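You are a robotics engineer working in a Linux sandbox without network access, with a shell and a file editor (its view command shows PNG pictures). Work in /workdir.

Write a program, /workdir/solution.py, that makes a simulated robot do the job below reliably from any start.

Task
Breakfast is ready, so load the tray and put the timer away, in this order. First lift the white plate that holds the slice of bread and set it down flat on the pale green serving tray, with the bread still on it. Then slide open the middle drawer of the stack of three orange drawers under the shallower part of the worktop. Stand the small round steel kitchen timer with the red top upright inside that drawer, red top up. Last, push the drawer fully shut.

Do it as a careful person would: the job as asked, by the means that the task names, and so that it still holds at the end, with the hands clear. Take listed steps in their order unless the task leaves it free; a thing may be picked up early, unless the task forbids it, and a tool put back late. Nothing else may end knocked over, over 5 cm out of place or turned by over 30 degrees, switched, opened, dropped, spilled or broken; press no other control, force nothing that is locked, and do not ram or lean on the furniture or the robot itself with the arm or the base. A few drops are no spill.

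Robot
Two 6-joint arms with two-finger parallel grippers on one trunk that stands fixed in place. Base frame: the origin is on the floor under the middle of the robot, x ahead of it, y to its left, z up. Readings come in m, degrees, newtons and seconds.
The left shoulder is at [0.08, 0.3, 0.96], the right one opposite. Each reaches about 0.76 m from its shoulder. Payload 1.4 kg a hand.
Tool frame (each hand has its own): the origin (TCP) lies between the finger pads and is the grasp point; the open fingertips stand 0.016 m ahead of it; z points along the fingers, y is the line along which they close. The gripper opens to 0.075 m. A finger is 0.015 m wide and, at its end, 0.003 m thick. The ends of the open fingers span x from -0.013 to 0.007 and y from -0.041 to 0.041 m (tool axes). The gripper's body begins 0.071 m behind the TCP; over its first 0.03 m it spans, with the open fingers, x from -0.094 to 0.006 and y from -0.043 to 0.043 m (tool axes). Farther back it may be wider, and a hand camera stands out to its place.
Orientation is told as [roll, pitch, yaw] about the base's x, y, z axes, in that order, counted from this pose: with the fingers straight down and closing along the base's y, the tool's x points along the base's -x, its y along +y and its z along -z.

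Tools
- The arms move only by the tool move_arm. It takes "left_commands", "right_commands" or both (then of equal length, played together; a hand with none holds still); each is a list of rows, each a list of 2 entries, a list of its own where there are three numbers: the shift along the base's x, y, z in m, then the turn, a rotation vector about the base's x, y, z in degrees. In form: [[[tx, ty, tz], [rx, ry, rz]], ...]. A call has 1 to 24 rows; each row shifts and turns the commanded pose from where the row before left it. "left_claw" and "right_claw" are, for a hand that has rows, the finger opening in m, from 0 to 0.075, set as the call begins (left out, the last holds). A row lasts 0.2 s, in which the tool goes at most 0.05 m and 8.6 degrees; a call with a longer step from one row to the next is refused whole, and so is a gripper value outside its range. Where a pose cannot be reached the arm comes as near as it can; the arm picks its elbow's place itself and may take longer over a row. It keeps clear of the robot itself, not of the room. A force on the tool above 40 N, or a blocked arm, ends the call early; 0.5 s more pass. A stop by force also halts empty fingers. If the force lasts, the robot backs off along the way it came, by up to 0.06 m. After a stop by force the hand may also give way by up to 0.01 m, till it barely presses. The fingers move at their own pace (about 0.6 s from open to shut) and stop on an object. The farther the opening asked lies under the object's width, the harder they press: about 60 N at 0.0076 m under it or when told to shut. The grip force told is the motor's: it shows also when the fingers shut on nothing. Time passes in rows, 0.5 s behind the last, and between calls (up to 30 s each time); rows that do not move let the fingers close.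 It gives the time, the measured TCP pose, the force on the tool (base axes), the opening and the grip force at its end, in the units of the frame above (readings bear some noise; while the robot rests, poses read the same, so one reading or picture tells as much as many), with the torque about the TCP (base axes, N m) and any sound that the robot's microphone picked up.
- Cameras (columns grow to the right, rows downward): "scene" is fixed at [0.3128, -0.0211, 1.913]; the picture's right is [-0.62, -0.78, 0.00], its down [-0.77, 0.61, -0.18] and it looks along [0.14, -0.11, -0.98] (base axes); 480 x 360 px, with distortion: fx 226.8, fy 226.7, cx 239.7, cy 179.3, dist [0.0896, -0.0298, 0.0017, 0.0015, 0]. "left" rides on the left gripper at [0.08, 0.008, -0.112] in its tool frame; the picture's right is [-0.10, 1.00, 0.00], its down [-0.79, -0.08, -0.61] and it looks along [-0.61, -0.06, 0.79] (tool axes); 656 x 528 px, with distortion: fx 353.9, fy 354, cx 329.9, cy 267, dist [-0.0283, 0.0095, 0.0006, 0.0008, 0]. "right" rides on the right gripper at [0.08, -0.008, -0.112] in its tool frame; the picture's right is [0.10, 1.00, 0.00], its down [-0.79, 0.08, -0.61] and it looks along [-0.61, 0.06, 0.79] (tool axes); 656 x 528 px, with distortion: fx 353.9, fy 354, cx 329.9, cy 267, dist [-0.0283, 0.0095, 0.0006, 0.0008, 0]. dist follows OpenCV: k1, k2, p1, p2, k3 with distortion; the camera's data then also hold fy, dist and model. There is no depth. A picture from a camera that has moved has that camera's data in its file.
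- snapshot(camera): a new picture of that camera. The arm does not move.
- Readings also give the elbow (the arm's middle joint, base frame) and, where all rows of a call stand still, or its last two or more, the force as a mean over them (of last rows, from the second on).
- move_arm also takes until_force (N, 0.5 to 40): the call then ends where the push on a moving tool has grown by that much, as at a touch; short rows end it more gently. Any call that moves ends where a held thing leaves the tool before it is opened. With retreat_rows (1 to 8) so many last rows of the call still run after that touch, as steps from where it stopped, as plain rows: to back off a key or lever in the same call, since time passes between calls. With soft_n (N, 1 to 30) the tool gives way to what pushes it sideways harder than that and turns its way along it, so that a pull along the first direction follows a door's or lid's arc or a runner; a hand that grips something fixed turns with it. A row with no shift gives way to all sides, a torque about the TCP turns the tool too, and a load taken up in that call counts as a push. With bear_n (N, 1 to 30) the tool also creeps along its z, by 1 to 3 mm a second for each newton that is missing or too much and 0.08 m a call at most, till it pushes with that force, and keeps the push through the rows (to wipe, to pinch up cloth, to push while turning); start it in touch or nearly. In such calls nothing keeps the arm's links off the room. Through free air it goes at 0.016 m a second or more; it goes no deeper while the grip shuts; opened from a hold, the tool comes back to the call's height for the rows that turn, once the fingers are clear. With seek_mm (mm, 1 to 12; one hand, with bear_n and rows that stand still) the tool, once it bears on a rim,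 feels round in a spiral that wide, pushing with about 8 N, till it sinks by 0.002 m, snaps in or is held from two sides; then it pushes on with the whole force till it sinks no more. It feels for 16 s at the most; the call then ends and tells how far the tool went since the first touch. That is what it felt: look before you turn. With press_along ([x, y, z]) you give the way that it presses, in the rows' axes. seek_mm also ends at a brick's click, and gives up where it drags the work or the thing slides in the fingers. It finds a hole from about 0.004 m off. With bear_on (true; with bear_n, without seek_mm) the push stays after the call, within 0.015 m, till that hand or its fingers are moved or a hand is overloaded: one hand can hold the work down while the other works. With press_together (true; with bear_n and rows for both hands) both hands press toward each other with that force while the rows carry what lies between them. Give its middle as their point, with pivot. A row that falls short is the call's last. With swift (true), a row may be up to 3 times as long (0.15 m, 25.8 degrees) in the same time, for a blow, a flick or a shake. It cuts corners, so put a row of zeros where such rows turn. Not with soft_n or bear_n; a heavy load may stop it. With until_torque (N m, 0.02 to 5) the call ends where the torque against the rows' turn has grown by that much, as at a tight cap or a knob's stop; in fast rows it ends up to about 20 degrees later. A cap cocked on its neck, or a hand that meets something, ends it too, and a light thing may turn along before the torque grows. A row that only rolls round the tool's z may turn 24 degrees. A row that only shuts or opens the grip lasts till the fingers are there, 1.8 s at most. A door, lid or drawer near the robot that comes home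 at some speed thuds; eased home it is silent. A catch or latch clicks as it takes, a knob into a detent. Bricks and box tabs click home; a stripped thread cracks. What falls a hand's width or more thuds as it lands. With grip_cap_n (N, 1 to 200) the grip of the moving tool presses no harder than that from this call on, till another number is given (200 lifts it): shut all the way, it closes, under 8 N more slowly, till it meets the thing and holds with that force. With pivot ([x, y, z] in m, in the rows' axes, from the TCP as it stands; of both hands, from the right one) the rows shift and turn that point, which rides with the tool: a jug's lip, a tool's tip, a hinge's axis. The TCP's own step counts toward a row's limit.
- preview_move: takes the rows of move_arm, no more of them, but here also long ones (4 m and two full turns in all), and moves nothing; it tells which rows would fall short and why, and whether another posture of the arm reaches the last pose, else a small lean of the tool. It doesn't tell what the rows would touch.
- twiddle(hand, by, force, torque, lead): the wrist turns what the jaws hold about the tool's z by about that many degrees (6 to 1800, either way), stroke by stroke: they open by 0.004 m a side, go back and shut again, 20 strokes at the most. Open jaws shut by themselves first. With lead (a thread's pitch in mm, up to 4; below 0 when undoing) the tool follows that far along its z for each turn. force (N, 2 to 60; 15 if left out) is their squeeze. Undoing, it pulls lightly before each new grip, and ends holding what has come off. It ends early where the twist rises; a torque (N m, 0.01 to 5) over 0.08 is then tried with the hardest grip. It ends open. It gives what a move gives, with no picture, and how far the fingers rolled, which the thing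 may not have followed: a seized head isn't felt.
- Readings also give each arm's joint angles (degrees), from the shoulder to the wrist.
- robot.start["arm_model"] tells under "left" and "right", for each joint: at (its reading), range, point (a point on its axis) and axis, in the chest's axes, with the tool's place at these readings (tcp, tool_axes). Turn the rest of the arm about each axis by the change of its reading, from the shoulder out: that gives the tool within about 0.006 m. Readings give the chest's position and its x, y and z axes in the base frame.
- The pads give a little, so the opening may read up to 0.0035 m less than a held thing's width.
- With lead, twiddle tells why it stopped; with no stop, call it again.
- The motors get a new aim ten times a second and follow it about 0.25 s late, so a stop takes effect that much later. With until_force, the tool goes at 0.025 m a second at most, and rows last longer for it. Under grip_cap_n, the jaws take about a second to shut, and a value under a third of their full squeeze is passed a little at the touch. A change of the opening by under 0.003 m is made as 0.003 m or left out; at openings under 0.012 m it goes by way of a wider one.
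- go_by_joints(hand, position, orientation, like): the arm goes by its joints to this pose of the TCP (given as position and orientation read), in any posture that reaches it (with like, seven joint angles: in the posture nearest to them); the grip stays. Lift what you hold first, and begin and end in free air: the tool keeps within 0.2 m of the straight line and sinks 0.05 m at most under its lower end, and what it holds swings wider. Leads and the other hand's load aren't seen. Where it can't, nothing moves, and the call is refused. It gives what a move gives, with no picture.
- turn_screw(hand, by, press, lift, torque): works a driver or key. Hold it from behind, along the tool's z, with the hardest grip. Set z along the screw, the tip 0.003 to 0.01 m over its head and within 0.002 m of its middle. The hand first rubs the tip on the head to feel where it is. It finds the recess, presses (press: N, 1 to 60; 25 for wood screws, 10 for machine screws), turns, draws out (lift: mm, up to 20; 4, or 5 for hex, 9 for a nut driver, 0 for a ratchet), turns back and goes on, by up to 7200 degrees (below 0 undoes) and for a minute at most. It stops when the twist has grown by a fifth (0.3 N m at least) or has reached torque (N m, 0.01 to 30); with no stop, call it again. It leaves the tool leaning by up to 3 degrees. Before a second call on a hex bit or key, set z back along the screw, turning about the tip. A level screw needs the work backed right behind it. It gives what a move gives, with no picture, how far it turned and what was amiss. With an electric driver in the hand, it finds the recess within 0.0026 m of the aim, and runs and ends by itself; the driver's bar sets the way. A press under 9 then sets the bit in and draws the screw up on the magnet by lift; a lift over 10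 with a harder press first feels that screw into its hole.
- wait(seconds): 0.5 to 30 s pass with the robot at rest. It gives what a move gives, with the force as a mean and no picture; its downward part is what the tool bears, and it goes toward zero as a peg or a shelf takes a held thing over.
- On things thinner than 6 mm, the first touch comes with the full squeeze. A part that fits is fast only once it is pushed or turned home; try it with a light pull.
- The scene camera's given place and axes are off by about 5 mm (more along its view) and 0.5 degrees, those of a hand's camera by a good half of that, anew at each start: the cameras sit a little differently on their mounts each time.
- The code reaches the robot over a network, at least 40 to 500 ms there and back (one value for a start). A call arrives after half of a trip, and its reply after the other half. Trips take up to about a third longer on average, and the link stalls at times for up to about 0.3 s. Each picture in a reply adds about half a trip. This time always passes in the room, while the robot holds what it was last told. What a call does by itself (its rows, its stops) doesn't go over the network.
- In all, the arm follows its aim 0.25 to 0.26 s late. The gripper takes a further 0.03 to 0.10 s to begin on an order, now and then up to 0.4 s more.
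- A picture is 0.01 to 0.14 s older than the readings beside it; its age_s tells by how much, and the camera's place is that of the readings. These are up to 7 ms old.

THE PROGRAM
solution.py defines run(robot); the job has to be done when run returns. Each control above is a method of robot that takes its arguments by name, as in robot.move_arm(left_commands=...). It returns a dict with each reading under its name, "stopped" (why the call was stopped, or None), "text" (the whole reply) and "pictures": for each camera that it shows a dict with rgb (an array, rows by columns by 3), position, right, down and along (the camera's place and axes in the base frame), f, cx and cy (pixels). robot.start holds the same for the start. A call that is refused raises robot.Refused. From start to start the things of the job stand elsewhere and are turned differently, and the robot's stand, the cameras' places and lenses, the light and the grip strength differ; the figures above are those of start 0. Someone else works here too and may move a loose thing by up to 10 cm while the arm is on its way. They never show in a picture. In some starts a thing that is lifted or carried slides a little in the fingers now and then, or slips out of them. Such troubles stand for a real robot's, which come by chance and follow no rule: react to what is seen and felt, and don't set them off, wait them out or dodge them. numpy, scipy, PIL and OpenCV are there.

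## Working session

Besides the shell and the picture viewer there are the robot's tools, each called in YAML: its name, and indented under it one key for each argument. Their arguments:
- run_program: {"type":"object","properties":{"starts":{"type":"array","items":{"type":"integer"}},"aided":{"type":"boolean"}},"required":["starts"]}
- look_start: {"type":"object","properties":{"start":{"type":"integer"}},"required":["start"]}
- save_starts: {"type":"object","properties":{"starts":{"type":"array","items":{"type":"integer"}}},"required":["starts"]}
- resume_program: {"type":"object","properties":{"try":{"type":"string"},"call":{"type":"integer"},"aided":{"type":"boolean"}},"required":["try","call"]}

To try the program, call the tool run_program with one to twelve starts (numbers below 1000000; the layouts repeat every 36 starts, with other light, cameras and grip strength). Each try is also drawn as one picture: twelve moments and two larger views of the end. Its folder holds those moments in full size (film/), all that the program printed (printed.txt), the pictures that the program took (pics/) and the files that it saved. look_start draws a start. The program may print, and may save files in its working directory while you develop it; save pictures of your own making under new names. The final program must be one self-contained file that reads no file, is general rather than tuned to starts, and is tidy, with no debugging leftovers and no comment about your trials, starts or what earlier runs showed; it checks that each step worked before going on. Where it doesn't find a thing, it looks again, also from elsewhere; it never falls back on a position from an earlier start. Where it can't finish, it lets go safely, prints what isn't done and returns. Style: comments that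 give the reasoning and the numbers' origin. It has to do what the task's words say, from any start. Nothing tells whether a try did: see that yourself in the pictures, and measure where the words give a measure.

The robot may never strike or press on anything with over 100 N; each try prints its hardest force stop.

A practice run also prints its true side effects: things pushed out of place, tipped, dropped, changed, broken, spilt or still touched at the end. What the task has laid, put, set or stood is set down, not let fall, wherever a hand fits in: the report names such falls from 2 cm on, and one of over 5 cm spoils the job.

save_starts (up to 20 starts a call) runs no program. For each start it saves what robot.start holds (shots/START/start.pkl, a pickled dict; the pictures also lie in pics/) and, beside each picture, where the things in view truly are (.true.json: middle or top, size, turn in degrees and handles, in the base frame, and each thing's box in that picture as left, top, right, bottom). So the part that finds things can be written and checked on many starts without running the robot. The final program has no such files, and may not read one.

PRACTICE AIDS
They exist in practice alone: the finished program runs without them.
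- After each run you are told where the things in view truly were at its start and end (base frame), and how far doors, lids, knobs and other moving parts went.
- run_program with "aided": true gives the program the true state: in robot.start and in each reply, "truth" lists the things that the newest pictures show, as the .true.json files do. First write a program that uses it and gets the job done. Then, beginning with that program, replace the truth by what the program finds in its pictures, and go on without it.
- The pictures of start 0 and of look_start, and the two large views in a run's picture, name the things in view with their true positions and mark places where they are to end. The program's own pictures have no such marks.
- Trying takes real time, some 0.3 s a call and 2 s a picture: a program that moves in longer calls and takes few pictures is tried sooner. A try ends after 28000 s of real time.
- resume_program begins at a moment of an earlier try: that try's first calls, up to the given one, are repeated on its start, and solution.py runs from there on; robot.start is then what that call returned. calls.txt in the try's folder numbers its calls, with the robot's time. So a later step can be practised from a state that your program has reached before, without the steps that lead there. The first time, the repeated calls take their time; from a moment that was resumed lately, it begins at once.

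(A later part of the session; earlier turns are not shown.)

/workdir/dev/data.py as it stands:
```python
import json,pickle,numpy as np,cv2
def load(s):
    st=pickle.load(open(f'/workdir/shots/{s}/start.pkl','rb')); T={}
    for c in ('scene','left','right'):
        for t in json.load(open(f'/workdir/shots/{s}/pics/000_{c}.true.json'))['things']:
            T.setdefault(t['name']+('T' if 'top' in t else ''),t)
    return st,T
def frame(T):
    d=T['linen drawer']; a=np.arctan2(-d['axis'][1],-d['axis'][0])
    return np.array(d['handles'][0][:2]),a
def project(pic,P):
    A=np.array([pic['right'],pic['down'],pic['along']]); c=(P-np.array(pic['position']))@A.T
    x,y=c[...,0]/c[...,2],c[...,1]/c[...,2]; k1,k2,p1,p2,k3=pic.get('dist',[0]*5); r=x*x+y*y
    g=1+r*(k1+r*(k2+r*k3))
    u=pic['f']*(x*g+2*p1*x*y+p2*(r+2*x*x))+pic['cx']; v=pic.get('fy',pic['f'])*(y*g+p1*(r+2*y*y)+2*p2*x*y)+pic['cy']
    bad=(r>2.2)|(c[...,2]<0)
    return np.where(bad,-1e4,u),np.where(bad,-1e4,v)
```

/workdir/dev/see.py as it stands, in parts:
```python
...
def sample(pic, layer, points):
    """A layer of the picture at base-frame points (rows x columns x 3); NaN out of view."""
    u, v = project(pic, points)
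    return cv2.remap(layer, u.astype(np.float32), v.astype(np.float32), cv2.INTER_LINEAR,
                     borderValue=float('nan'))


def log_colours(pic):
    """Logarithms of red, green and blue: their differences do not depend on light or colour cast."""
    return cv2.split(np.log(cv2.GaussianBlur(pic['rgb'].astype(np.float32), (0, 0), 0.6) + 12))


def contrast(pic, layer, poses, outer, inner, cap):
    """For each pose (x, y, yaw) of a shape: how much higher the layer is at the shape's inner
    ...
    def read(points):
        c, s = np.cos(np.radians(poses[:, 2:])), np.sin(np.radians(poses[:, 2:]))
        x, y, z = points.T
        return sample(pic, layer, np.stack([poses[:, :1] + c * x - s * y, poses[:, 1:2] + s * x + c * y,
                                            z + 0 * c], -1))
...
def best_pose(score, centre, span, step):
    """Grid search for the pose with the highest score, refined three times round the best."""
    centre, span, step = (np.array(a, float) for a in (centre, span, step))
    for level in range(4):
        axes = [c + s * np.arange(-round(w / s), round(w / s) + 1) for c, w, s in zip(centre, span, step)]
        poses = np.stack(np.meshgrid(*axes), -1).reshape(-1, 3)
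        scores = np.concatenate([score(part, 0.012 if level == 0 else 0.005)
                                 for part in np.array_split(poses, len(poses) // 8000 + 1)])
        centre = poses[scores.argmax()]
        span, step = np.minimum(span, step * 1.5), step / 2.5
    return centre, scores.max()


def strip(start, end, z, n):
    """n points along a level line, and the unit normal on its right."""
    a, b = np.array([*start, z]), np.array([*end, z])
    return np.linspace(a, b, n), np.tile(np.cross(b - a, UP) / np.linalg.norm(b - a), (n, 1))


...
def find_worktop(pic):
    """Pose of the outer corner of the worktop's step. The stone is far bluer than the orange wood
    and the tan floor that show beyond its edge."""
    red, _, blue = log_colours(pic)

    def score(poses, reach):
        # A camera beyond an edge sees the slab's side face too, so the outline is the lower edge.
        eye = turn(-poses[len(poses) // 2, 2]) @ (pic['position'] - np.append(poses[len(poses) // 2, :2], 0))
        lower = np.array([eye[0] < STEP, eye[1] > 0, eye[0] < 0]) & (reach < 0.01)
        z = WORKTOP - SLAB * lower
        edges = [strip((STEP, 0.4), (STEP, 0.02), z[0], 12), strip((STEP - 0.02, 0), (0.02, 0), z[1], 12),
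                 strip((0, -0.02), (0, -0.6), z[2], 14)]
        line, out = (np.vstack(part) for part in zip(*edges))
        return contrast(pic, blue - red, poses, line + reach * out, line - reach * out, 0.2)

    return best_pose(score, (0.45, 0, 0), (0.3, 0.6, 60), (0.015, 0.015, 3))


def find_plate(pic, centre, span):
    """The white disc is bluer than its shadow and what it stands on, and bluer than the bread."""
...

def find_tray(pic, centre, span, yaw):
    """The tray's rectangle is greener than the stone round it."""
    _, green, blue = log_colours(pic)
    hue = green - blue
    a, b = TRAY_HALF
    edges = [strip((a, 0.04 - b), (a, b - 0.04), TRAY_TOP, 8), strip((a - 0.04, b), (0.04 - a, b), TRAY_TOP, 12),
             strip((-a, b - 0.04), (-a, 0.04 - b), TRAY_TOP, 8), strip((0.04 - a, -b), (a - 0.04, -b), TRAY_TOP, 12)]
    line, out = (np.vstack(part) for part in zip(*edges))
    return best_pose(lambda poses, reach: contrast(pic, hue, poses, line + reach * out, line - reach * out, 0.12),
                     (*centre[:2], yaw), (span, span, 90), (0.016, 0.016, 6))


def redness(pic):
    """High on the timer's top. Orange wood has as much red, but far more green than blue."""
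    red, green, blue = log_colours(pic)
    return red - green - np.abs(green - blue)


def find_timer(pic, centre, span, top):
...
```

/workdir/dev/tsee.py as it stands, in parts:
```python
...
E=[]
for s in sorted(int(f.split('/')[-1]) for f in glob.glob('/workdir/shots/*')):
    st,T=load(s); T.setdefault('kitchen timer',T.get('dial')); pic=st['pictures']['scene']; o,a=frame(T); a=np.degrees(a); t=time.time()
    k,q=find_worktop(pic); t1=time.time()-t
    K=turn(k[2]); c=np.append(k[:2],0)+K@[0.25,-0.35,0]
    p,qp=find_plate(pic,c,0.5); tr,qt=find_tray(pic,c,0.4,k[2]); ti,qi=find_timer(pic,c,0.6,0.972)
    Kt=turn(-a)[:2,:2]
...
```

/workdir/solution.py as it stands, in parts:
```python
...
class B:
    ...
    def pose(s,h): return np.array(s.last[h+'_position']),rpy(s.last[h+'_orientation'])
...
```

```bash
cd /workdir/dev; python3 - <<'E'
s=open('see.py').read()
s=s.replace("(0, 0), 0.6) + 12))","(0, 0), 0.8) + 12))")
s=s.replace("line - reach * out, 0.2)","line - reach * out, 0.09)")
s=s.replace("0.012 if level == 0 else 0.005","(0.018, 0.01, 0.006, 0.006)[level]")
s=s.replace("(reach < 0.01)","(reach < 0.015)")
a=s.index("def find_tray"); b=s.index("    a, b = TRAY_HALF")
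s=s[:a]+'''def find_tray(pic, stone, centre, span):
    """The tray is less blue than the stone (by 0.11 in logs). Floor, wood and bread are so too, but
    redder than the stone; the green cloth by the sink is darker (by 0.2 to 0.4)."""
    layers = log_colours(pic)
    red, green, blue = (layer - np.nanmedian(sample(pic, layer, stone[None])) for layer in layers)
    pale_green = np.clip((green - blue) / 0.08, 0, 1) * (green - red > -0.015) * (green > -0.25)
'''+s[b:]
a=s.index("    return best_pose(lambda poses, reach: contrast(pic, hue"); b=s.index("def redness")
s=s[:a]+'''
    def score(poses, reach):
        return contrast(pic, pale_green, poses, line + reach * out, line - reach * out, 1)

    return best_pose(score, (*centre[:2], 0), (span, span, 90), (0.02, 0.02, 6))


'''+s[b:]
open('see.py','w').write(s)
s=open('tsee.py').read()
s=s.replace("find_tray(pic,c,0.4,k[2])","find_tray(pic,np.array([np.append(k[:2],0)+K@[x,y,0.914] for x in np.linspace(0.17,0.45,8) for y in np.linspace(-0.25,0.25,8)]),c,0.3)").replace("[0.25,-0.35,0]","[0.22,-0.4,0]").replace("find_plate(pic,c,0.5)","find_plate(pic,c,0.4)").replace("find_timer(pic,c,0.6","find_timer(pic,c,0.45")
s=s.replace("for s in sorted(","for s in [int(x) for x in sys.argv[1:]] or sorted(")
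open('tsee.py','w').write(s)
E
export OMP_NUM_THREADS=1 OPENBLAS_NUM_THREADS=1; time python3 tsee.py
```

```text
5 K -179 -270 0.8 q0.98  P -1 -8 q0.88  Tr 25 -6 -3 q0.42  Ti -2 -8 q0.60 2.0s 2.9s
8 K -189 -354 -0.0 q0.76  P -5 3 q0.88  Tr -0 5 -1 q0.83  Ti -5 2 q0.74 2.0s 2.8s
9 K -166 -246 -1.2 q0.93  P 8 -9 q0.92  Tr 24 -13 1 q0.70  Ti 7 -8 q0.72 1.8s 2.6s
13 K -175 -298 -0.7 q0.67  P -1 7 q0.80  Tr 1 7 -1 q0.76  Ti 1 7 q0.64 1.8s 2.5s
14 K -158 -261 -1.2 q0.99  P 15 -7 q0.89  Tr 27 -9 -2 q0.63  Ti 16 -3 q0.69 1.6s 2.3s
22 K -193 -253 -0.3 q0.97  P -13 -7 q0.87  Tr -12 -2 -1 q0.66  Ti -11 -6 q0.71 1.4s 1.9s
23 K -188 -424 -1.4 q0.72  P -122 -530 q0.21  Tr -6 1 -1 q0.88  Ti 517 -176 q0.15 1.3s 1.9s
31 K -163 -240 -2.4 q0.98  P 13 -5 q0.83  Tr 15 -6 -3 q0.81  Ti 13 -4 q0.68 1.9s 2.7s
32 K -183 -252 -3.0 q0.89  P -248 48 q0.56  Tr -25 -1 -0 q0.73  Ti 0 -1 q0.75 1.9s 2.6s
35 K -182 -307 -0.5 q0.85  P 0 9 q0.80  Tr 3 9 -1 q0.72  Ti 1 8 q0.68 2.2s 3.0s
111 K -176 -292 -1.0 q0.79  P -4 -1 q0.86  Tr -3 1 -0 q0.73  Ti -2 -3 q0.70 2.4s 3.5s
114 K -168 -242 -0.1 q0.91  P 13 13 q0.91  Tr 29 8 -0 q0.72  Ti 12 11 q0.69 2.1s 3.0s
117 K -187 -251 -2.1 q0.97  P -7 3 q0.96  Tr 2 2 -1 q0.90  Ti -4 3 q0.72 2.1s 3.0s
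118 K -180 -397 -1.2 q0.68  P -2 -9 q0.85  Tr -1 -9 -1 q0.84  Ti 513 -186 q0.15 2.1s 3.0s
121 K -188 -299 -0.5 q0.69  P -10 6 q0.85  Tr -9 11 -1 q0.75  Ti -8 3 q0.61 2.3s 3.3s
130 K -164 -269 0.8 q0.92  P 23 -7 q0.81  Tr 30 -12 -2 q0.59  Ti 16 -6 q0.66 2.1s 3.0s
131 K -171 -228 -2.5 q0.97  P 2 5 q0.83  Tr 18 2 -1 q0.70  Ti 4 6 q0.70 2.3s 3.2s
133 K -175 -251 -0.8 q0.95  P 3 1 q0.83  Tr 25 -0 -1 q0.73  Ti 8 -0 q0.68 2.2s 3.1s
134 K -196 -259 0.0 q0.96  P -10 -5 q0.84  Tr -5 -3 -1 q0.89  Ti -8 -5 q0.72 2.2s 3.1s
137 K -183 -228 0.0 q0.94  P 2 11 q0.84  Tr 18 12 -2 q0.66  Ti 2 9 q0.71 2.1s 3.0s
138 K -171 -290 -0.5 q0.80  P 14 6 q0.79  Tr -11 9 -1 q0.50  Ti 15 5 q0.61 2.2s 3.1s
140 K -197 -252 -3.0 q0.94  P -16 0 q0.86  Tr -11 2 -1 q0.95  Ti -11 0 q0.76 2.2s 3.2s
147 K -204 -513 87.0 q0.49  P 6 2 q0.80  Tr 57 4 -1 q0.43  Ti 10 1 q0.68 2.2s 3.1s
76
[-176.38 -251.28   -0.38    0.95    1.84    0.21    0.85    7.07    1.08   -0.91    0.72    2.07    0.8     0.69]
[ 8.92 42.98 10.01  0.09 32.39 61.11  0.09 13.63  6.6   0.69  0.12 82.37 29.63  0.09]
[-204.33 -512.62   -3.      0.49 -248.24 -530.23    0.21  -24.64  -12.96   -2.96    0.4   -12.97 -185.6     0.15]
[-158.2  -228.4    87.      1.     22.5    48.35    0.96   56.65   19.11    1.29    0.95  517.17   15.71    0.77]
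real	3m39.873s
user	2m55.571s
sys	0m51.979s
```

```bash
cd /workdir/dev; cat > /tmp/a.py <<'E'
import sys; sys.path.insert(0,'/workdir/dev')
from data import *
rows=[]
for s in map(int,sys.argv[1:]):
    st,T=load(s); o,a=frame(T); pic=st['pictures']['scene']
    X,Y=np.meshgrid(0.16-np.arange(140)*0.003,-0.05-np.arange(190)*0.003,indexing='ij')
    P=np.stack([o[0]+X*np.cos(a)-Y*np.sin(a),o[1]+X*np.sin(a)+Y*np.cos(a),0*X+0.914],-1)
    u,v=project(pic,P); im=cv2.remap(cv2.GaussianBlur(pic['rgb'].astype(np.float32),(0,0),0.8),u.astype(np.float32),v.astype(np.float32),cv2.INTER_LINEAR)
    r,g,b=cv2.split(np.log(im+12)); f=lambda x,k: np.dstack([np.clip(160+k*(x-np.median(x[10:40,10:60])),0,255)]*3)
    row=np.vstack([im[...,::-1],f(b,150),f(b-r,600)]).astype(np.uint8).copy(); cv2.putText(row,str(s),(3,12),0,0.5,(255,0,0)); rows.append(row)
cv2.imwrite('/workdir/pics/t.png',np.hstack(rows))
E
python3 /tmp/a.py 8 13 23 35 118 138 147 32
```

```text
(no output)
```

View /workdir/pics/t.png

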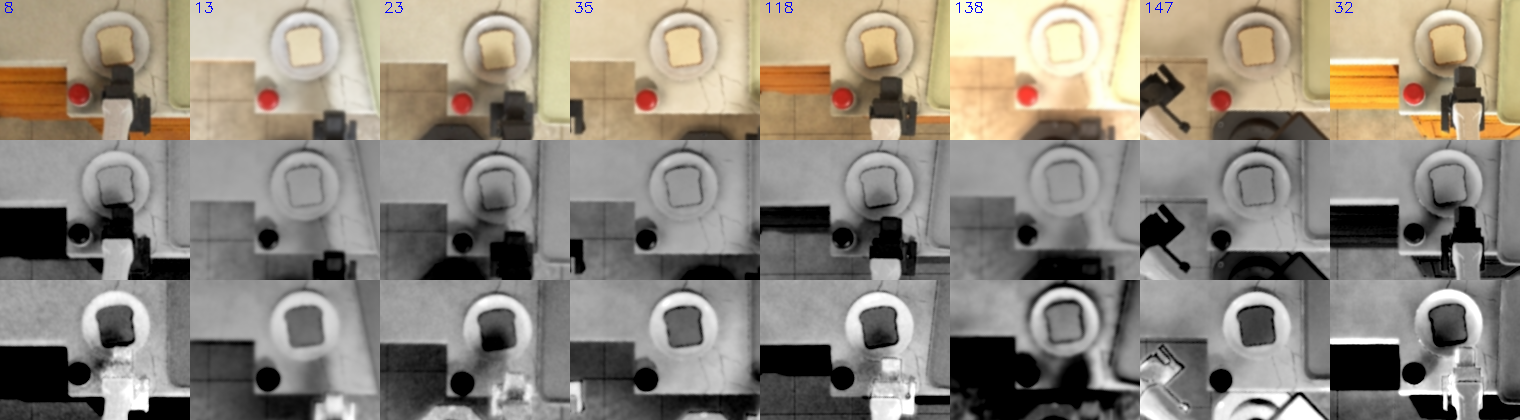

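```bash
cd /workdir/dev; python3 - <<'E'
s=open('see.py').read()
s=s.replace("(0.018, 0.01, 0.006, 0.006)[level]","max(step[0], 0.005)")
s=s.replace("""    red, _, blue = log_colours(pic)

    def score(poses, reach):
        # A camera""","""    red, _, blue = log_colours(pic)
    blue[cv2.dilate(redness(pic), np.ones((5, 5))) > 0.5] = np.nan      # the timer may stand at the edge

    def score(poses, reach):
        # A camera""")
s=s.replace("""        return contrast(pic, blue - red, poses, line + reach * out, line - reach * out, 0.09)""","""        sides = line + reach * out, line - reach * out
        return (contrast(pic, blue, poses, *sides, 0.25) + contrast(pic, blue - red, poses, *sides, 0.1)) / 2""")
s=s.replace("(reach < 0.015)","(reach < 0.01)").replace("(0.3, 0.6, 60), (0.015, 0.015, 3))","(0.3, 0.6, 60), (0.014, 0.014, 3))")
s=s.replace("(span, span, 90), (0.02, 0.02, 6))","(span, span, 90), (0.016, 0.016, 5))")
open('see.py','w').write(s)
E
export OMP_NUM_THREADS=1 OPENBLAS_NUM_THREADS=1; (python3 tsee.py $(seq 0 35) > /tmp/o1 &  python3 tsee.py $(seq 108 143) 145 147 183 219 > /tmp/o2; wait); cat /tmp/o1 /tmp/o2 | awk '$2=="K"{ if (($3+176)^2>400 || ($4+250)^2>400 || $5^2>4 || $8^2+$9^2>500 || $12^2+$13^2>600) print; next} {print}'
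```

```text
5 K -183 -257 -0.3 q0.98  P -1 -8 q0.87  Tr 25 -5 -3 q0.41  Ti -2 -7 q0.60 4.8s 6.3s
9 K -168 -252 -0.3 q0.89  P 9 -8 q0.92  Tr 23 -14 0 q0.64  Ti 7 -9 q0.72 5.0s 6.4s
11 K -160 -228 -1.6 q0.94  P 15 11 q0.77  Tr -9 8 -1 q0.56  Ti 12 12 q0.73 4.9s 6.2s
13 K -178 -472 -1.0 q0.52  P -112 -795 q0.24  Tr 1 6 -1 q0.67  Ti 528 -173 q0.14 5.6s 7.1s
14 K -163 -247 -1.2 q0.99  P 16 -7 q0.88  Tr 25 -6 -2 q0.55  Ti 16 -2 q0.69 5.5s 7.0s
15 K -181 -254 -2.2 q0.92  P -3 -1 q0.92  Tr 13 -2 -1 q0.65  Ti -1 2 q0.71 5.1s 6.6s
32 K -179 -250 -1.6 q0.87  P -1 -3 q0.79  Tr -25 -1 0 q0.69  Ti 0 -1 q0.75 4.3s 5.2s
36
[-177.78 -249.24   -0.58    0.93    2.61   -1.86    0.85    7.83   -0.24   -0.94    0.67    2.1    -0.46    0.69]
[  7.37  38.09   0.71   0.08  19.91 130.77   0.11  11.32   7.74   0.62   0.09  86.72  29.24   0.1 ]
[-189.65 -472.     -2.16    0.52 -111.97 -794.77    0.24  -24.75  -13.7    -2.52    0.41  -13.13 -173.04    0.14]
[-158.94 -228.24    0.77    1.     16.39   15.5     0.93   25.25   20.6     0.6     0.86  528.46   15.22    0.75]
111 K -181 -251 0.5 q0.79  P -4 -1 q0.86  Tr -25 0 -0 q0.61  Ti -2 -3 q0.70 4.7s 5.9s
114 K -168 -243 0.0 q0.92  P 13 12 q0.91  Tr 28 9 -0 q0.67  Ti 12 11 q0.69 5.7s 7.3s
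120 K -172 -242 -2.4 q0.93  P 6 5 q0.84  Tr 9 5 -1 q0.69  Ti 5 6 q0.72 5.6s 7.2s
123 K -189 -239 -2.2 q0.96  P -10 2 q0.94  Tr -4 0 -1 q0.60  Ti -9 1 q0.69 5.3s 6.7s
130 K -156 -247 -1.6 q0.91  P 22 -7 q0.78  Tr 15 -10 -1 q0.50  Ti 16 -6 q0.66 4.6s 6.0s
131 K -172 -234 -2.3 q0.93  P 3 5 q0.83  Tr 18 3 -1 q0.64  Ti 4 6 q0.70 4.5s 5.9s
138 K -168 -469 -0.7 q0.60  P -334 -75 q0.41  Tr -13 10 -1 q0.42  Ti 545 -176 q0.14 4.3s 5.4s
147 K -166 123 -0.6 q0.63  P 6 2 q0.80  Tr 2 2 -1 q0.74  Ti 10 1 q0.68 3.1s 3.9s
40
[-174.64 -245.36   -0.64    0.93    1.51    0.66    0.84    2.9     2.16   -0.88    0.64    1.24    1.1     0.69]
[ 7.76 68.36  0.77  0.09 52.83 12.76  0.08 12.03  5.42  0.58  0.13 85.14 27.97  0.09]
[-192.34 -468.64   -2.4     0.6  -333.76  -75.13    0.41  -25.13  -10.61   -2.32    0.38  -11.24 -175.58    0.14]
[-155.6   123.1     0.67    0.98   21.9    11.68    0.96   28.46   11.59    0.76    0.95  545.04   10.77    0.77]
```

```bash
cd /workdir/dev; python3 - <<'E'
s=open('see.py').read()
s=s.replace("blue[cv2.dilate(redness(pic), np.ones((5, 5))) > 0.5]","blue[redness(pic) > 0.2]")
s=s.replace("strip((STEP, 0.4), (STEP, 0.02), z[0], 12), strip((STEP - 0.02, 0), (0.02, 0), z[1], 12),","strip((STEP, 0.45), (STEP, 0.01), z[0], 18), strip((STEP - 0.01, 0), (0.01, 0), z[1], 7),")
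s=s.replace("strip((0, -0.02), (0, -0.6), z[2], 14)","strip((0, -0.01), (0, -0.55), z[2], 22)")
s=s.replace("(0.45, 0, 0), (0.3, 0.6, 60), (0.014, 0.014, 3))","(0.45, 0, 0), (0.25, 0.6, 60), (0.015, 0.015, 3))")
open('see.py','w').write(s)
E
cat > tall.sh <<'E'
export OMP_NUM_THREADS=1 OPENBLAS_NUM_THREADS=1; (python3 tsee.py $(seq 0 35) > /tmp/o1 &  python3 tsee.py $(seq 108 143) 145 147 183 219 > /tmp/o2; wait); cat /tmp/o1 /tmp/o2 | awk '$2=="K"{ if (($3+176)^2>500 || ($4+250)^2>500 || $5^2>6 || $8^2+$9^2>600 || $12^2+$13^2>900) print; next} {print}'
E
bash tall.sh
```

```text
36
[-176.   -249.16   -0.48    0.91    2.67   -1.16    0.85    6.12   -0.59   -0.84    0.67    1.87    0.05    0.69]
[ 6.46  8.07  0.6   0.06  6.78  6.81  0.05 12.12  7.82  0.58  0.09  5.93  6.7   0.03]
[-192.2  -264.     -1.87    0.7   -13.33  -10.78    0.73  -25.19  -14.11   -2.68    0.41  -13.16  -11.74    0.6 ]
[-157.6  -231.04    0.67    0.99   16.26   15.52    0.93   25.44   19.57    0.2     0.86   16.01   15.4     0.75]
130 K -159 -249 -0.6 q0.87  P 21 -8 q0.78  Tr 30 -11 -2 q0.51  Ti 16 -6 q0.66 5.0s 6.5s
219 K -171 -355 -1.0 q0.81  P 4 7 q0.84  Tr 3 5 -1 q0.79  Ti 6 9 q0.72 4.1s 5.3s
40
[-175.24 -248.06   -0.53    0.91    2.39    1.      0.84    2.84    2.08   -0.8     0.65    1.32    1.49    0.69]
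[ 7.53 17.79  0.63  0.06  7.46  4.85  0.05 12.18  5.48  0.59  0.13  6.74  4.72  0.04]
[-193.6  -354.71   -2.11    0.69  -15.02  -10.96    0.77  -19.08  -11.36   -2.72    0.36  -11.14  -10.97    0.58]
[-158.56 -234.2     0.67    0.99   21.41   11.6     0.96   30.27   11.35    0.48    0.95   16.2    10.83    0.77]
```

```bash
cd /workdir/dev; cat > p0_head.py <<'E'
"""Load the tray with the plate, then put the kitchen timer away in the middle drawer."""
import cv2
import numpy as np
from scipy.spatial.transform import Rotation

X, Y, UP = np.eye(3)

WORKTOP, SLAB = 0.914, 0.038
STEP = 0.152
PLATE_RADIUS, PLATE_TOP = 0.1, 0.934
TRAY_HALF, TRAY_TOP = (0.2, 0.154), 0.933
TIMER_RADIUS = 0.031


E
cat > p1_arm.py <<'E'
# ---------------------------------------------------------------- the arms

# Link lengths and joint ranges as robot.start["arm_model"] gives them. The joints here are
# base yaw, shoulder, elbow, wrist pitch, wrist yaw and roll, in degrees.
UPPER_ARM, FOREARM, ELBOW_BEND, WRIST, HAND, TCP_OFFSET = 0.264, 0.2523, 13.75, 0.074, 0.1662, 0.0442
LOWEST = np.array([-140, -88, 14, -88, -88, -118])
HIGHEST = np.array([140, 118, 175, 88, 88, 118])
SIDE = {'left': 1, 'right': -1}
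FINGERS_DOWN = np.diag([-1.0, 1.0, -1.0])
TIP = 0.016                                             # fingertips ahead of the TCP
# Measured from how far each joint rests from its command: after moves either way, and pressing.
FRICTION = np.array([0.3, 0.7, 0.5, 0.6, 0.4, 0.35])    # degrees
STIFFNESS = np.array([80, 80, 80, 10, 10, 10])          # N m / rad


def rotation(vector):
    return Rotation.from_rotvec(vector, degrees=True).as_matrix()


def turn(yaw):
    return rotation(yaw * UP)


def attitude(heading, tilt, spin):
    """Tool axes: fingers raised by tilt from straight down toward the heading, spun about themselves.
    At spin 0 they close level with the camera below; at +90 the camera is on their right."""
    return turn(heading) @ rotation(-tilt * Y) @ turn(spin) @ FINGERS_DOWN


def shoulder(hand):
    return np.array([0.06, 0.3 * SIDE[hand], 0.96])


def forward(hand, q):
    """TCP, tool axes and the places of shoulder, elbow and both wrist joints."""
    yaw, upper, elbow, pitch, sway, roll = np.radians(q)
    out = np.array([np.cos(yaw), np.sin(yaw), 0])

    def along(angle):
        return np.sin(angle) * out + np.cos(angle) * UP

    slope = upper + elbow + pitch
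    joints = np.cumsum([shoulder(hand) + 0.02 * out, UPPER_ARM * along(upper),
                        FOREARM * along(upper + elbow - np.radians(ELBOW_BEND)), WRIST * along(slope)], 0)
    z = np.cos(sway) * along(slope) + np.sin(sway) * np.cross(UP, out)
    x = along(slope + np.pi / 2)
    x = np.cos(roll) * x + np.sin(roll) * np.cross(z, x)
    return joints[-1] + HAND * z + TCP_OFFSET * x, np.column_stack([x, np.cross(z, x), z]), joints


def inverse(hand, position, axes):
    """Joints for a pose, elbow up. Out of reach gives an elbow below its range."""
    x, _, z = axes.T
    wrist = position - HAND * z - TCP_OFFSET * x - shoulder(hand)
    yaw = np.arctan2(wrist[1], wrist[0])
    out = np.array([np.cos(yaw), np.sin(yaw), 0])
    slope = (np.arctan2(z @ out, z[2]) + np.pi / 4) % (2 * np.pi) - np.pi / 4
    r, h = wrist @ out - 0.02 - WRIST * np.sin(slope), wrist[2] - WRIST * np.cos(slope)
    bend = np.arccos(np.clip((r * r + h * h - UPPER_ARM ** 2 - FOREARM ** 2) / (2 * UPPER_ARM * FOREARM), -1, 1))
    upper = np.arctan2(r, h) - np.arctan2(FOREARM * np.sin(bend), UPPER_ARM + FOREARM * np.cos(bend))
    elbow = bend + np.radians(ELBOW_BEND)
    level = np.cos(slope) * out - np.sin(slope) * UP
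    return np.degrees([yaw, upper, elbow, slope - upper - elbow, np.arcsin(np.clip(z @ np.cross(UP, out), -1, 1)),
                       np.arctan2(x @ np.cross(z, level), x @ level)])


def joint_margin(q):
    return min((q - LOWEST).min(), (HIGHEST - q).min())


def deflection(hand, q, force, point):
    """How far the commands must lead the joints to exert a force at a point of the tool frame."""
    def place(joints):
        position, axes, _ = forward(hand, joints)
        return position + axes @ point
    levers = np.array([place(q + 0.01 * d) - place(q) for d in np.eye(6)]) / np.radians(0.01)
    return np.degrees(levers @ force / STIFFNESS)


class Arm:
    """One soft arm. Commands lead each joint by its friction and by the sag seen in the last free move."""

    def __init__(self, robot, hand):
        self.robot, self.hand = robot, hand
        self.read(robot.start)
        self.command = self.q
        self.sag = np.zeros(6)
        self.lead = np.zeros(6)         # the part of the command that exerts a wanted force

    def read(self, reply):
        self.position = np.array(reply[self.hand + '_position'])
        self.axes = Rotation.from_euler('xyz', reply[self.hand + '_orientation'], degrees=True).as_matrix() @ FINGERS_DOWN
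        self.q = inverse(self.hand, self.position, self.axes)
        self.width = reply[self.hand + '_width']
        self.squeeze = reply[self.hand + '_grasp_force']
        self.stopped = reply.get('stopped')

    def point(self, offset):
        return self.position + self.axes @ offset

    def jump(self, q):
        """A move by joints: the only one that sets the command to a known pose."""
        position, axes, _ = forward(self.hand, q)
        angles = Rotation.from_matrix(axes @ FINGERS_DOWN).as_euler('xyz', degrees=True)
        self.read(self.robot.go_by_joints(hand=self.hand, position=position.tolist(), orientation=angles.tolist()))
        self.command = self.q if self.stopped else q

    def line(self, position, axes, step):
        """Joints along the straight way to a pose, starting and ending gently."""
        swing = Rotation.from_matrix(axes @ self.axes.T).as_rotvec(degrees=True)
        length = max(np.linalg.norm(position - self.position), np.linalg.norm(swing) * 0.005)
        return [inverse(self.hand, self.position + t * (position - self.position), rotation(t * swing) @ self.axes)
                for t in ease(length / step)]

    def arc(self, q, step):
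        """Joints along the straight way in joint space; a degree counts as 8 mm."""
        return [self.q + t * (q - self.q) for t in ease(np.abs(q - self.q).max() * 0.008 / step)]

    def follow(self, path, force=None, at=(0, 0, TIP), free=True, claw=None, **options):
        """Plays a path of joints, exerting a force at a tool point. False if the robot stopped it."""
        start, before = self.q, self.q
        grind = np.clip((self.command - self.q - self.sag - self.lead) / FRICTION, -1, 1)
        rest = self.command - self.q - FRICTION * grind - self.sag
        commands = []
        for i, q in enumerate(path):
            grind = np.clip(grind + (q - before) / 0.05, -1, 1)
            self.lead = np.zeros(6) if force is None else deflection(self.hand, q, force, at)
            fade = max(0, 1 - (i + 1) / min(len(path), 4))
            aim = q + self.sag + FRICTION * grind + fade * rest + (1 - fade) * self.lead
            commands.append(np.clip(aim, LOWEST + 0.5, HIGHEST - 0.5))
            before = q
        if claw is not None:
            options[self.hand + '_claw'] = claw
        if not self.send(commands, options):
            return False
        if free:
            # A joint that moved to the end rests at the edge of its friction band; one that
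            # did not follow lies inside the band, which therefore reaches at least that far.
            driven = (np.abs(grind) > 0.99) & ((np.abs(self.q - start) > 0.1) | ((path[-1] - self.q) * grind > 0))
            self.sag = np.where(driven, self.command - self.q - self.lead - FRICTION * grind, self.sag)
        return True

    def send(self, commands, options):
        poses = [forward(self.hand, self.command)[:2]]
        rows = []
        for q in commands:
            position, axes, _ = forward(self.hand, q)
            shift = position - poses[-1][0]
            swing = Rotation.from_matrix(axes @ poses[-1][1].T).as_rotvec(degrees=True)
            # A row may be 0.05 m and 8.6 degrees long.
            parts = int(max(np.linalg.norm(shift) / 0.048, np.linalg.norm(swing) / 8.4)) + 1
            for _ in range(parts):
                rows.append([(shift / parts).tolist(), (swing / parts).tolist()])
                poses.append((poses[-1][0] + shift / parts, rotation(swing / parts) @ poses[-1][1]))
        for first in range(0, len(rows), 24):
            self.read(self.robot.move_arm(**{self.hand + '_commands': rows[first:first + 24]}, **options))
            if self.stopped:
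                self.command, self.lead = self.q, np.zeros(6)
                return False
        self.command = commands[-1]
        return True

    def go(self, position, axes=None, step=0.03, **options):
        return self.follow(self.line(position, self.axes if axes is None else axes, step), **options)

    def settle(self, position, axes, within=0.002, step=0.03, **options):
        """A free move, corrected from the readings till the TCP rests at the pose."""
        for _ in range(4):
            if not self.go(position, axes, step, **options):
                return False
            if np.linalg.norm(position - self.position) < within:
                break
        return True


def ease(rows):
    """Shares of the way after each row, slow at both ends, none longer than 1 / rows."""
    n = int(rows) + 3
    speed = np.minimum(np.minimum(np.arange(1, n + 1), np.arange(n, 0, -1)), 3)
    return np.cumsum(speed) / speed.sum()


E
cp see.py p2_see.py
cat > dbg.py <<'E'


# ======== dev only
class Spy:
    def __init__(s,r): s.r=r; s.start=r.start; s.Refused=r.Refused; s.last=r.start; s.n=0; s.truth={}; s.take(r.start)
    def take(s,x):
        for t in x.get('truth') or []: s.truth[t['name']+('T' if 'top' in t else '')]=t
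    def __getattr__(s,k):
        f=getattr(s.r,k)
        def g(**a):
            x=f(**a); s.n+=1; s.take(x)
            if 't' in x: s.last=x
            if x.get('stopped'): print('  [%d] STOP'%s.n,x['stopped'][:110])
            for l in x['text'].split('\n'):
                if 'sound' in l or 'short' in l or 'thud' in l: print('  [%d] TXT'%s.n,l[:150])
            return x
        return g
np.set_printoptions(precision=4,suppress=True,linewidth=200)
E
cat > e7.py <<'E'
def run(robot):
    robot=Spy(robot); a=Arm(robot,'right'); l=Arm(robot,'left')
    def st(s,want=None):
        t=robot.truth['side plate']; b=robot.truth['slice of bread']
        print(s,a.position,'' if want is None else ((a.position-want)*1000).round(1),'pitch %.1f'%np.degrees(np.arcsin(-a.axes[2,2])),'w',a.width,a.squeeze,'| plate',t['centre'],t['tilt'],t['foot_top_z'],'br',(np.array(b['centre'])-t['centre']).round(3),'sag',a.sag.round(1))
    for m in (a,l):
        m.go(m.position+0.15*UP,attitude(0,25,0))
        m.jump(np.array([80*SIDE[m.hand],-25,125,45,0,0.]))
    pic=robot.snapshot(camera='scene')['pictures']['scene']
    c=np.array(robot.truth['side plate']['centre']); tray=np.array(robot.truth['serving trayT']['top'])
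    az=25; beta=30; w=0.035
    R=attitude(az,90-beta,90); d=turn(az)@X; low=np.array([0,w/2+0.003,TIP])
    def tcp(r,z): return np.append(c[:2]-r*d[:2],z)-R@low
    p=tcp(0.13,0.97)
    a.follow(a.arc(inverse('right',p+0.06*UP-0.05*d,R),0.04),claw=w); st('near',p+0.06*UP-0.05*d)
    for i in range(2): a.go(p,R); st('hover',p)
    p=tcp(0.12,0.925); a.go(p,R); st('low',p); robot.snapshot(camera='right')
    p=tcp(0.12,0.908); a.go(p,R,free=False); st('touch',p)
    p=tcp(0.075,0.913); a.go(p,R,step=0.01,free=False); st('in',p); robot.snapshot(camera='right')
    a.go(a.position,R,claw=0.0,free=False); st('shut'); robot.snapshot(camera='right')
    p=a.position.copy()
    for dz,b in ((0.02,27),(0.04,24),(0.05,22),(0.05,20),(0.05,20)):
        R=attitude(az,90-b,90); a.go(p+dz*UP,R,step=0.01); st('lift',p+dz*UP)
    robot.snapshot(camera='right'); robot.snapshot(camera='scene')
    az=0; R=attitude(az,90-20,90); d=turn(az)@X
    p=np.append(tray[:2]-0.12*d[:2],p[2]+0.05)
    a.go(p,R,step=0.02); st('over',p); a.go(p,R,step=0.02); st('over',p)
    for i in range(7):
        p=p-0.01*UP; a.go(p,R,step=0.01,free=False); st('down',p)
    robot.snapshot(camera='right')
    a.go(a.position,claw=0.02,free=False); st('open')
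    a.go(a.position-0.05*a.axes[:,2],step=0.01,free=False); st('back')
    a.go(a.position+0.05*UP); st('up')
E
cat p0_head.py p1_arm.py p2_see.py dbg.py e7.py > ../solution.py
```

```text
(no output)
```

run_program:
  starts: [2]
  aided: true

```text
start 2: the program ran to its end; ended at 53 s after 36 calls; force stops 1, the hardest at 40 N; side effects: none; picture: runs/021_start2/film.png
truly, at the start (base frame, m): side plate middle [0.75, -0.06, 0.924], turned -90.0 degrees; serving tray top [0.775, -0.344, 0.917], turned -1.0 degrees; linen drawer middle [0.913, 0.342, 0.535], slid to 0.0 (shut 0.0, open 0.4); kitchen timer middle [0.595, 0.04, 0.931], turned -90.0 degrees; dial middle [0.595, 0.04, 0.962], turned to 0.0 degrees (shut 0.0, open 355.0); serving tray middle [0.775, -0.344, 0.923], turned -2.0 degrees; utensil drawer middle [0.757, -0.183, 0.767], slid to 0.0 (shut 0.0, open 0.4); slice of bread middle [0.749, -0.06, 0.927]
truly, at the end (base frame, m): side plate middle [0.752, -0.089, 0.924], turned -79.0 degrees; serving tray top [0.778, -0.345, 0.917], turned -1.0 degrees; linen drawer middle [0.913, 0.342, 0.535], slid to 0.0 (shut 0.0, open 0.4); kitchen timer middle [0.595, 0.04, 0.931], turned -90.0 degrees; serving tray middle [0.778, -0.345, 0.923], turned -2.0 degrees; slice of bread middle [0.753, -0.089, 0.927]; utensil drawer middle [0.757, -0.183, 0.767], slid to 0.0 (shut 0.0, open 0.4); dial middle [0.595, 0.04, 0.962], turned to 0.0 degrees (shut 0.0, open 355.0); kettle switch middle [1.003, -0.337, 0.952], turned to 0.0 degrees (shut 0.0, open 14.0)
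truly, parts that move: linen drawer slides from 0 (shut) to 400 (open) mm: 0 at the start, 0 to 0 on the way, 0 at the end; dial turns from 0 (shut) to 355 (open) degrees: 0 at the start, 0 to 0 on the way, 0 at the end; utensil drawer slides from 0 (shut) to 400 (open) mm: 0 at the start, 0 to 0 on the way, 0 at the end; kettle switch turns from 0 (shut) to 14 (open) degrees: 0 at the start, 0 to 0 on the way, 0 at the end; tea drawer slides from 0 (shut) to 400 (open) mm: 0 at the start, 0 to 0 on the way, 0 at the end
 pitch 20.8 w 0.0017 51.3 | plate [0.743, -0.063, 0.942] 20 [0.89, 0.995] br [0.002 0.001 0.003] sag [-0.2 -1.3 -0.4 -4.9 -0.2 -1. ]
lift [ 0.6556 -0.1103  0.9897] [ 0.  -2.3 -2.2] pitch 19.9 w 0.0017 50.5 | plate [0.743, -0.063, 0.942] 19 [0.89, 0.994] br [0.002 0.001 0.002] sag [-0.  -1.4 -0.9 -4.2 -0.  -0.6]
  [24] STOP stopped in row 6 (right hand): the held thing left the tool; the commanded pose is now the measured one
over [ 0.6633 -0.1869  1.0273] [  8.3 157.1  35.4] pitch 13.8 w 0.0 39.6 | plate [0.752, -0.089, 0.924] 0 [0.914, 0.934] br [0.001 0.    0.003] sag [-0.  -1.4 -0.9 -4.2 -0.  -0.6]
over [ 0.6606 -0.3464  1.0295] [ 5.6 -2.4 37.6] pitch 13.7 w 0.0 39.6 | plate [0.752, -0.089, 0.924] 0 [0.914, 0.934] br [0.001 0.    0.003] sag [ 0.1  0.1 -0.2 -0.1  0.4 -0.2]
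down [ 0.6559 -0.3409  0.981 ] [ 0.9  3.1 -0.9] pitch 20.0 w 0.0 39.3 | plate [0.752, -0.089, 0.924] 0 [0.914, 0.934] br [0.001 0.    0.003] sag [ 0.1  0.1 -0.2 -0.1  0.4 -0.2]
down [ 0.6555 -0.3447  0.9723] [ 0.5 -0.7  0.4] pitch 19.9 w 0.0 39.4 | plate [0.752, -0.089, 0.924] 0 [0.914, 0.934] br [0.001 0.    0.003] sag [ 0.1  0.1 -0.2 -0.1  0.4 -0.2]
down [ 0.6564 -0.3417  0.9617] [ 1.4  2.3 -0.2] pitch 20.0 w 0.0 38.9 | plate [0.752, -0.089, 0.924] 0 [0.914, 0.934] br [0.001 0.    0.003] sag [ 0.1  0.1 -0.2 -0.1  0.4 -0.2]
down [ 0.6563 -0.3439  0.9527] [1.3 0.1 0.8] pitch 19.6 w 0.0 39.6 | plate [0.752, -0.089, 0.924] 0 [0.914, 0.934] br [0.001 0.    0.003] sag [ 0.1  0.1 -0.2 -0.1  0.4 -0.2]
down [ 0.6574 -0.3421  0.9452] [2.4 1.9 3.3] pitch 19.2 w 0.0 39.3 | plate [0.752, -0.089, 0.924] 0 [0.914, 0.934] br [0.001 0.    0.003] sag [ 0.1  0.1 -0.2 -0.1  0.4 -0.2]
down [ 0.6593 -0.3446  0.947 ] [ 4.3 -0.6 15.1] pitch 17.5 w 0.0 39.5 | plate [0.752, -0.089, 0.924] 0 [0.914, 0.934] br [0.001 0.    0.003] sag [ 0.1  0.1 -0.2 -0.1  0.4 -0.2]
down [ 0.661  -0.3436  0.9495] [ 6.   0.4 27.6] pitch 15.2 w 0.0 39.0 | plate [0.752, -0.089, 0.924] 0 [0.914, 0.934] br [0.001 0.    0.003] sag [ 0.1  0.1 -0.2 -0.1  0.4 -0.2]
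open [ 0.6609 -0.3416  0.9507]  pitch 14.9 w 0.02 0.0 | plate [0.752, -0.089, 0.924] 0 [0.914, 0.934] br [0.001 0.    0.003] sag [ 0.1  0.1 -0.2 -0.1  0.4 -0.2]
back [ 0.613  -0.3423  0.9657]  pitch 14.9 w 0.02 0.0 | plate [0.752, -0.089, 0.924] 0 [0.914, 0.934] br [0.001 0.    0.003] sag [ 0.1  0.1 -0.2 -0.1  0.4 -0.2]
up [ 0.6143 -0.3425  1.0177]  pitch 14.8 w 0.02 0.0 | plate [0.752, -0.089, 0.924] 0 [0.914, 0.934] br [0.001 0.    0.003] sag [ 0.1  0.1  0.3 -0.4  0.4 -0.2]
```

```bash
cd /workdir; head -16 runs/021_start2/printed.txt | cut -c1-230; cat > dev/side.py <<'E'
import sys,glob
from PIL import Image,ImageDraw
# side.py run cols scale rot pattern...
r,cols,sc,rot=sys.argv[1],int(sys.argv[2]),float(sys.argv[3]),int(sys.argv[4])
d=glob.glob('/workdir/runs/%s_*'%r)[0] if '_' not in r else '/workdir/runs/'+r
fs=[f for p in sys.argv[5:] for f in sorted(glob.glob(d+'/pics/'+p+'.png')) if '000_' not in f]
ims=[]
for f in fs:
    a=Image.open(f).convert('RGB')
    if 'scene' not in f: a=a.rotate(rot,expand=True); a=a.resize((int(a.width*sc),int(a.height*sc)),Image.LANCZOS)
    ImageDraw.Draw(a).text((3,3),f.split('/')[-1],fill=(0,255,255)); ims.append(a)
w=max(a.width for a in ims); h=max(a.height for a in ims)
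W=Image.new('RGB',(w*cols,h*((len(ims)+cols-1)//cols)))
for i,a in enumerate(ims): W.paste(a,(w*(i%cols),h*(i//cols)))
W.save('/workdir/pics/t.png')
E
python3 dev/side.py 021 4 0.7 -90 '*right'
```

```text
near [ 0.5855 -0.1355  1.0547] [ 1.9  2.1 -1.1] pitch 29.7 w 0.0351 0.1 | plate [0.75, -0.06, 0.924] 0 [0.914, 0.934] br [-0.001  0.     0.003] sag [-0.  -0.2 -0.1  0.5 -0.3  0.3]
hover [ 0.6292 -0.1164  0.997 ] [0.3 0.1 1.2] pitch 30.1 w 0.0351 0.0 | plate [0.75, -0.06, 0.924] 0 [0.914, 0.934] br [-0.001  0.     0.003] sag [-0.1 -0.3  0.4 -0.   0.  -0.1]
hover [ 0.6282 -0.1166  0.992 ] [-0.7 -0.1 -3.8] pitch 30.2 w 0.0351 0.1 | plate [0.75, -0.06, 0.924] 0 [0.914, 0.934] br [-0.001  0.     0.003] sag [-0.1 -0.3 -0.1  0.4 -0.1  0.1]
low [ 0.6379 -0.1125  0.9521] [-0.1 -0.3  1.3] pitch 30.1 w 0.0351 0.1 | plate [0.75, -0.06, 0.924] 0 [0.914, 0.934] br [-0.001  0.     0.003] sag [-0.2 -0.2  0.1  0.   0.2  0.1]
touch [ 0.6396 -0.1129  0.9405] [ 1.6 -0.7  6.7] pitch 29.1 w 0.0351 0.1 | plate [0.75, -0.06, 0.924] 0 [0.914, 0.934] br [-0.001  0.     0.003] sag [-0.2 -0.2  0.1  0.   0.2  0.1]
  [13] STOP stopped in row 5 (right hand): the force on the tool passed its limit at 40 N (the readings are from after the
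in [ 0.6545 -0.1058  0.942 ] [-24.3 -12.6   3.2] pitch 29.1 w 0.0351 0.0 | plate [0.75, -0.06, 0.924] 0 [0.914, 0.934] br [-0.001  0.     0.003] sag [-0.2 -0.2  0.1  0.   0.2  0.1]
shut [ 0.6556 -0.108   0.9419]  pitch 30.0 w 0.0012 50.8 | plate [0.75, -0.06, 0.924] 0 [0.914, 0.934] br [-0.001  0.     0.003] sag [-0.2 -0.2  0.1  0.   0.2  0.1]
lift [ 0.6525 -0.1104  0.9444] [ -3.1  -2.4 -17.5] pitch 29.5 w 0.0012 50.6 | plate [0.746, -0.061, 0.924] 0 [0.914, 0.935] br [-0.001 -0.001  0.003] sag [ 0.  -1.1 -0.3 -1.2 -0.1  0.1]
lift [ 0.6498 -0.1082  0.9672] [ -5.8  -0.2 -14.7] pitch 26.5 w 0.0012 51.6 | plate [0.742, -0.063, 0.932] 10 [0.901, 0.963] br [0.001 0.    0.003] sag [-0.2 -1.4 -1.  -2.7  0.2 -0.5]
lift [ 0.6542 -0.1098  0.9877] [-1.4 -1.8 -4.2] pitch 22.9 w 0.0014 50.6 | plate [0.742, -0.063, 0.94] 18 [0.891, 0.99] br [0.002 0.001 0.002] sag [-0.  -1.3 -1.  -3.4 -0.2 -0.5]
lift [ 0.6549 -0.1066  0.9915] [-0.7  1.4 -0.4] pitch 20.8 w 0.0017 51.3 | plate [0.743, -0.063, 0.942] 20 [0.89, 0.995] br [0.002 0.001 0.003] sag [-0.2 -1.3 -0.4 -4.9 -0.2 -1. ]
lift [ 0.6556 -0.1103  0.9897] [ 0.  -2.3 -2.2] pitch 19.9 w 0.0017 50.5 | plate [0.743, -0.063, 0.942] 19 [0.89, 0.994] br [0.002 0.001 0.002] sag [-0.  -1.4 -0.9 -4.2 -0.  -0.6]
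  [24] STOP stopped in row 6 (right hand): the held thing left the tool; the commanded pose is now the measured one
over [ 0.6633 -0.1869  1.0273] [  8.3 157.1  35.4] pitch 13.8 w 0.0 39.6 | plate [0.752, -0.089, 0.924] 0 [0.914, 0.934] br [0.001 0.    0.003] sag [-0.  -1.4 -0.9 -4.2 -0.  -0.6]
over [ 0.6606 -0.3464  1.0295] [ 5.6 -2.4 37.6] pitch 13.7 w 0.0 39.6 | plate [0.752, -0.089, 0.924] 0 [0.914, 0.934] br [0.001 0.    0.003] sag [ 0.1  0.1 -0.2 -0.1  0.4 -0.2]
```

View /workdir/pics/t.png

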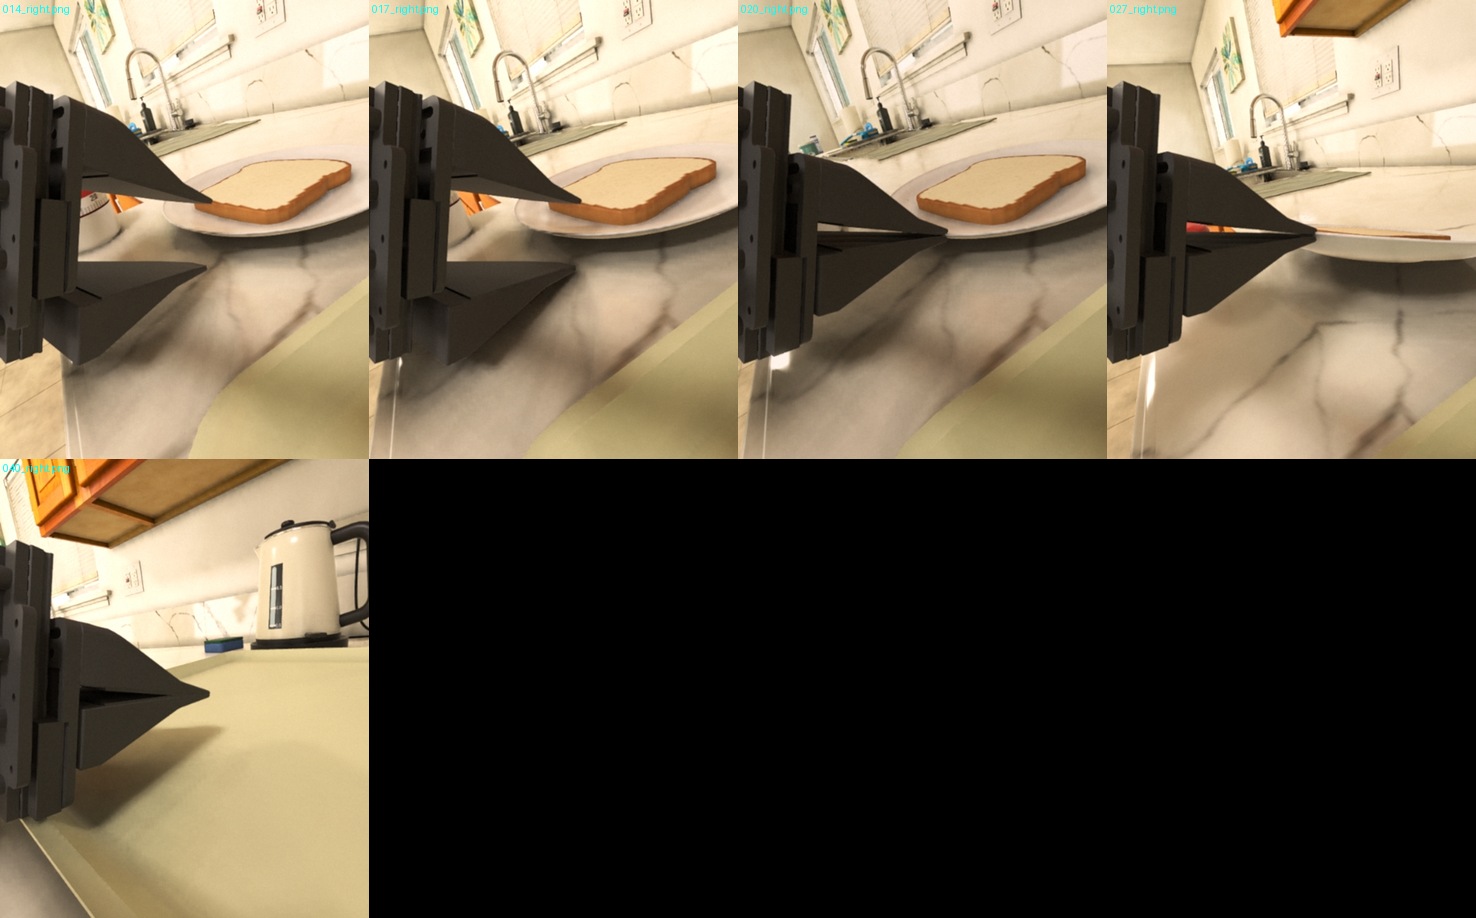

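```bash
cd /workdir/dev; cat > e7.py <<'E'
def run(robot):
    robot=Spy(robot); a=Arm(robot,'right'); l=Arm(robot,'left'); log=[]
    def st(s,want=None):
        t=robot.truth['side plate']; b=robot.truth['slice of bread']
        print(s,a.position,'' if want is None else ((a.position-want)*1000).round(),'pitch %.1f'%np.degrees(np.arcsin(-a.axes[2,2])),'w',a.width,a.squeeze,'|',t['centre'],t['tilt'],'br',((np.array(b['centre'])-t['centre'])*1000).round(),'sag',a.sag.round(1))
    def snap(c):
        import pickle
        log.append((c,a.position,a.axes,a.width,dict(robot.truth),robot.snapshot(camera=c)['pictures'][c])); pickle.dump(log,open('log.pkl','wb'))
    for m in (a,l):
        m.go(m.position+0.15*UP,attitude(0,25,0))
        m.jump(np.array([80*SIDE[m.hand],-25,125,45,0,0.]))
    snap('scene')
    c=np.array(robot.truth['side plate']['centre']); tray=np.array(robot.truth['serving trayT']['top'])
    az=25; beta=23; w=0.03
    R=attitude(az,90-beta,90); d=turn(az)@X; low=np.array([0,w/2+0.003,TIP])
    def tcp(r,z): return np.append(c[:2]-r*d[:2],z)-R@low
    p=tcp(0.135,0.975)
    a.follow(a.arc(inverse('right',p+0.06*UP-0.05*d,R),0.04),claw=w)
    a.go(p,R); snap('right')
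    p=tcp(0.12,0.935); a.go(p,R); st('low',p); snap('right')
    p=tcp(0.12,0.903); a.go(p,R,free=False); z=a.point(low)[2]; print('TOUCH',z)
    p=tcp(0.12,z+0.004); a.settle(p,R,step=0.01); st('rise',p)
    p=tcp(0.074,z+0.004); a.go(p,R,step=0.01,free=False); st('in',p); snap('right')
    a.go(a.position,R,claw=0.0,free=False); st('shut')
    p=a.position.copy(); F=dict(force=3*UP,at=(0,-0.03,0.08))
    for dz,b in ((0.02,23),(0.04,20),(0.04,17),(0.04,14)):
        R=attitude(az,90-b,90); a.go(p+dz*UP,R,step=0.01,**F); st('lift',p+dz*UP)
    snap('right'); snap('scene')
    az=0; R=attitude(az,90-17,90); d=turn(az)@X
    p=np.append(tray[:2]-0.135*d[:2],p[2]+0.04)
    a.go(p,R,step=0.015,**F); st('over',p)
    for i in range(4):
        p=p-0.016*UP; a.go(p,R,step=0.01,free=False,**F); st('down',p)
    a.go(a.position,R,step=0.01,free=False); st('unload')
    snap('right')
    a.go(a.position,claw=0.02,free=False); st('open')
    a.go(a.position-0.04*a.axes[:,2],step=0.01,free=False); st('back')
    a.go(a.position+0.05*UP); st('up')
E
cat p0_head.py p1_arm.py p2_see.py dbg.py e7.py > ../solution.py
```

```text
(no output)
```

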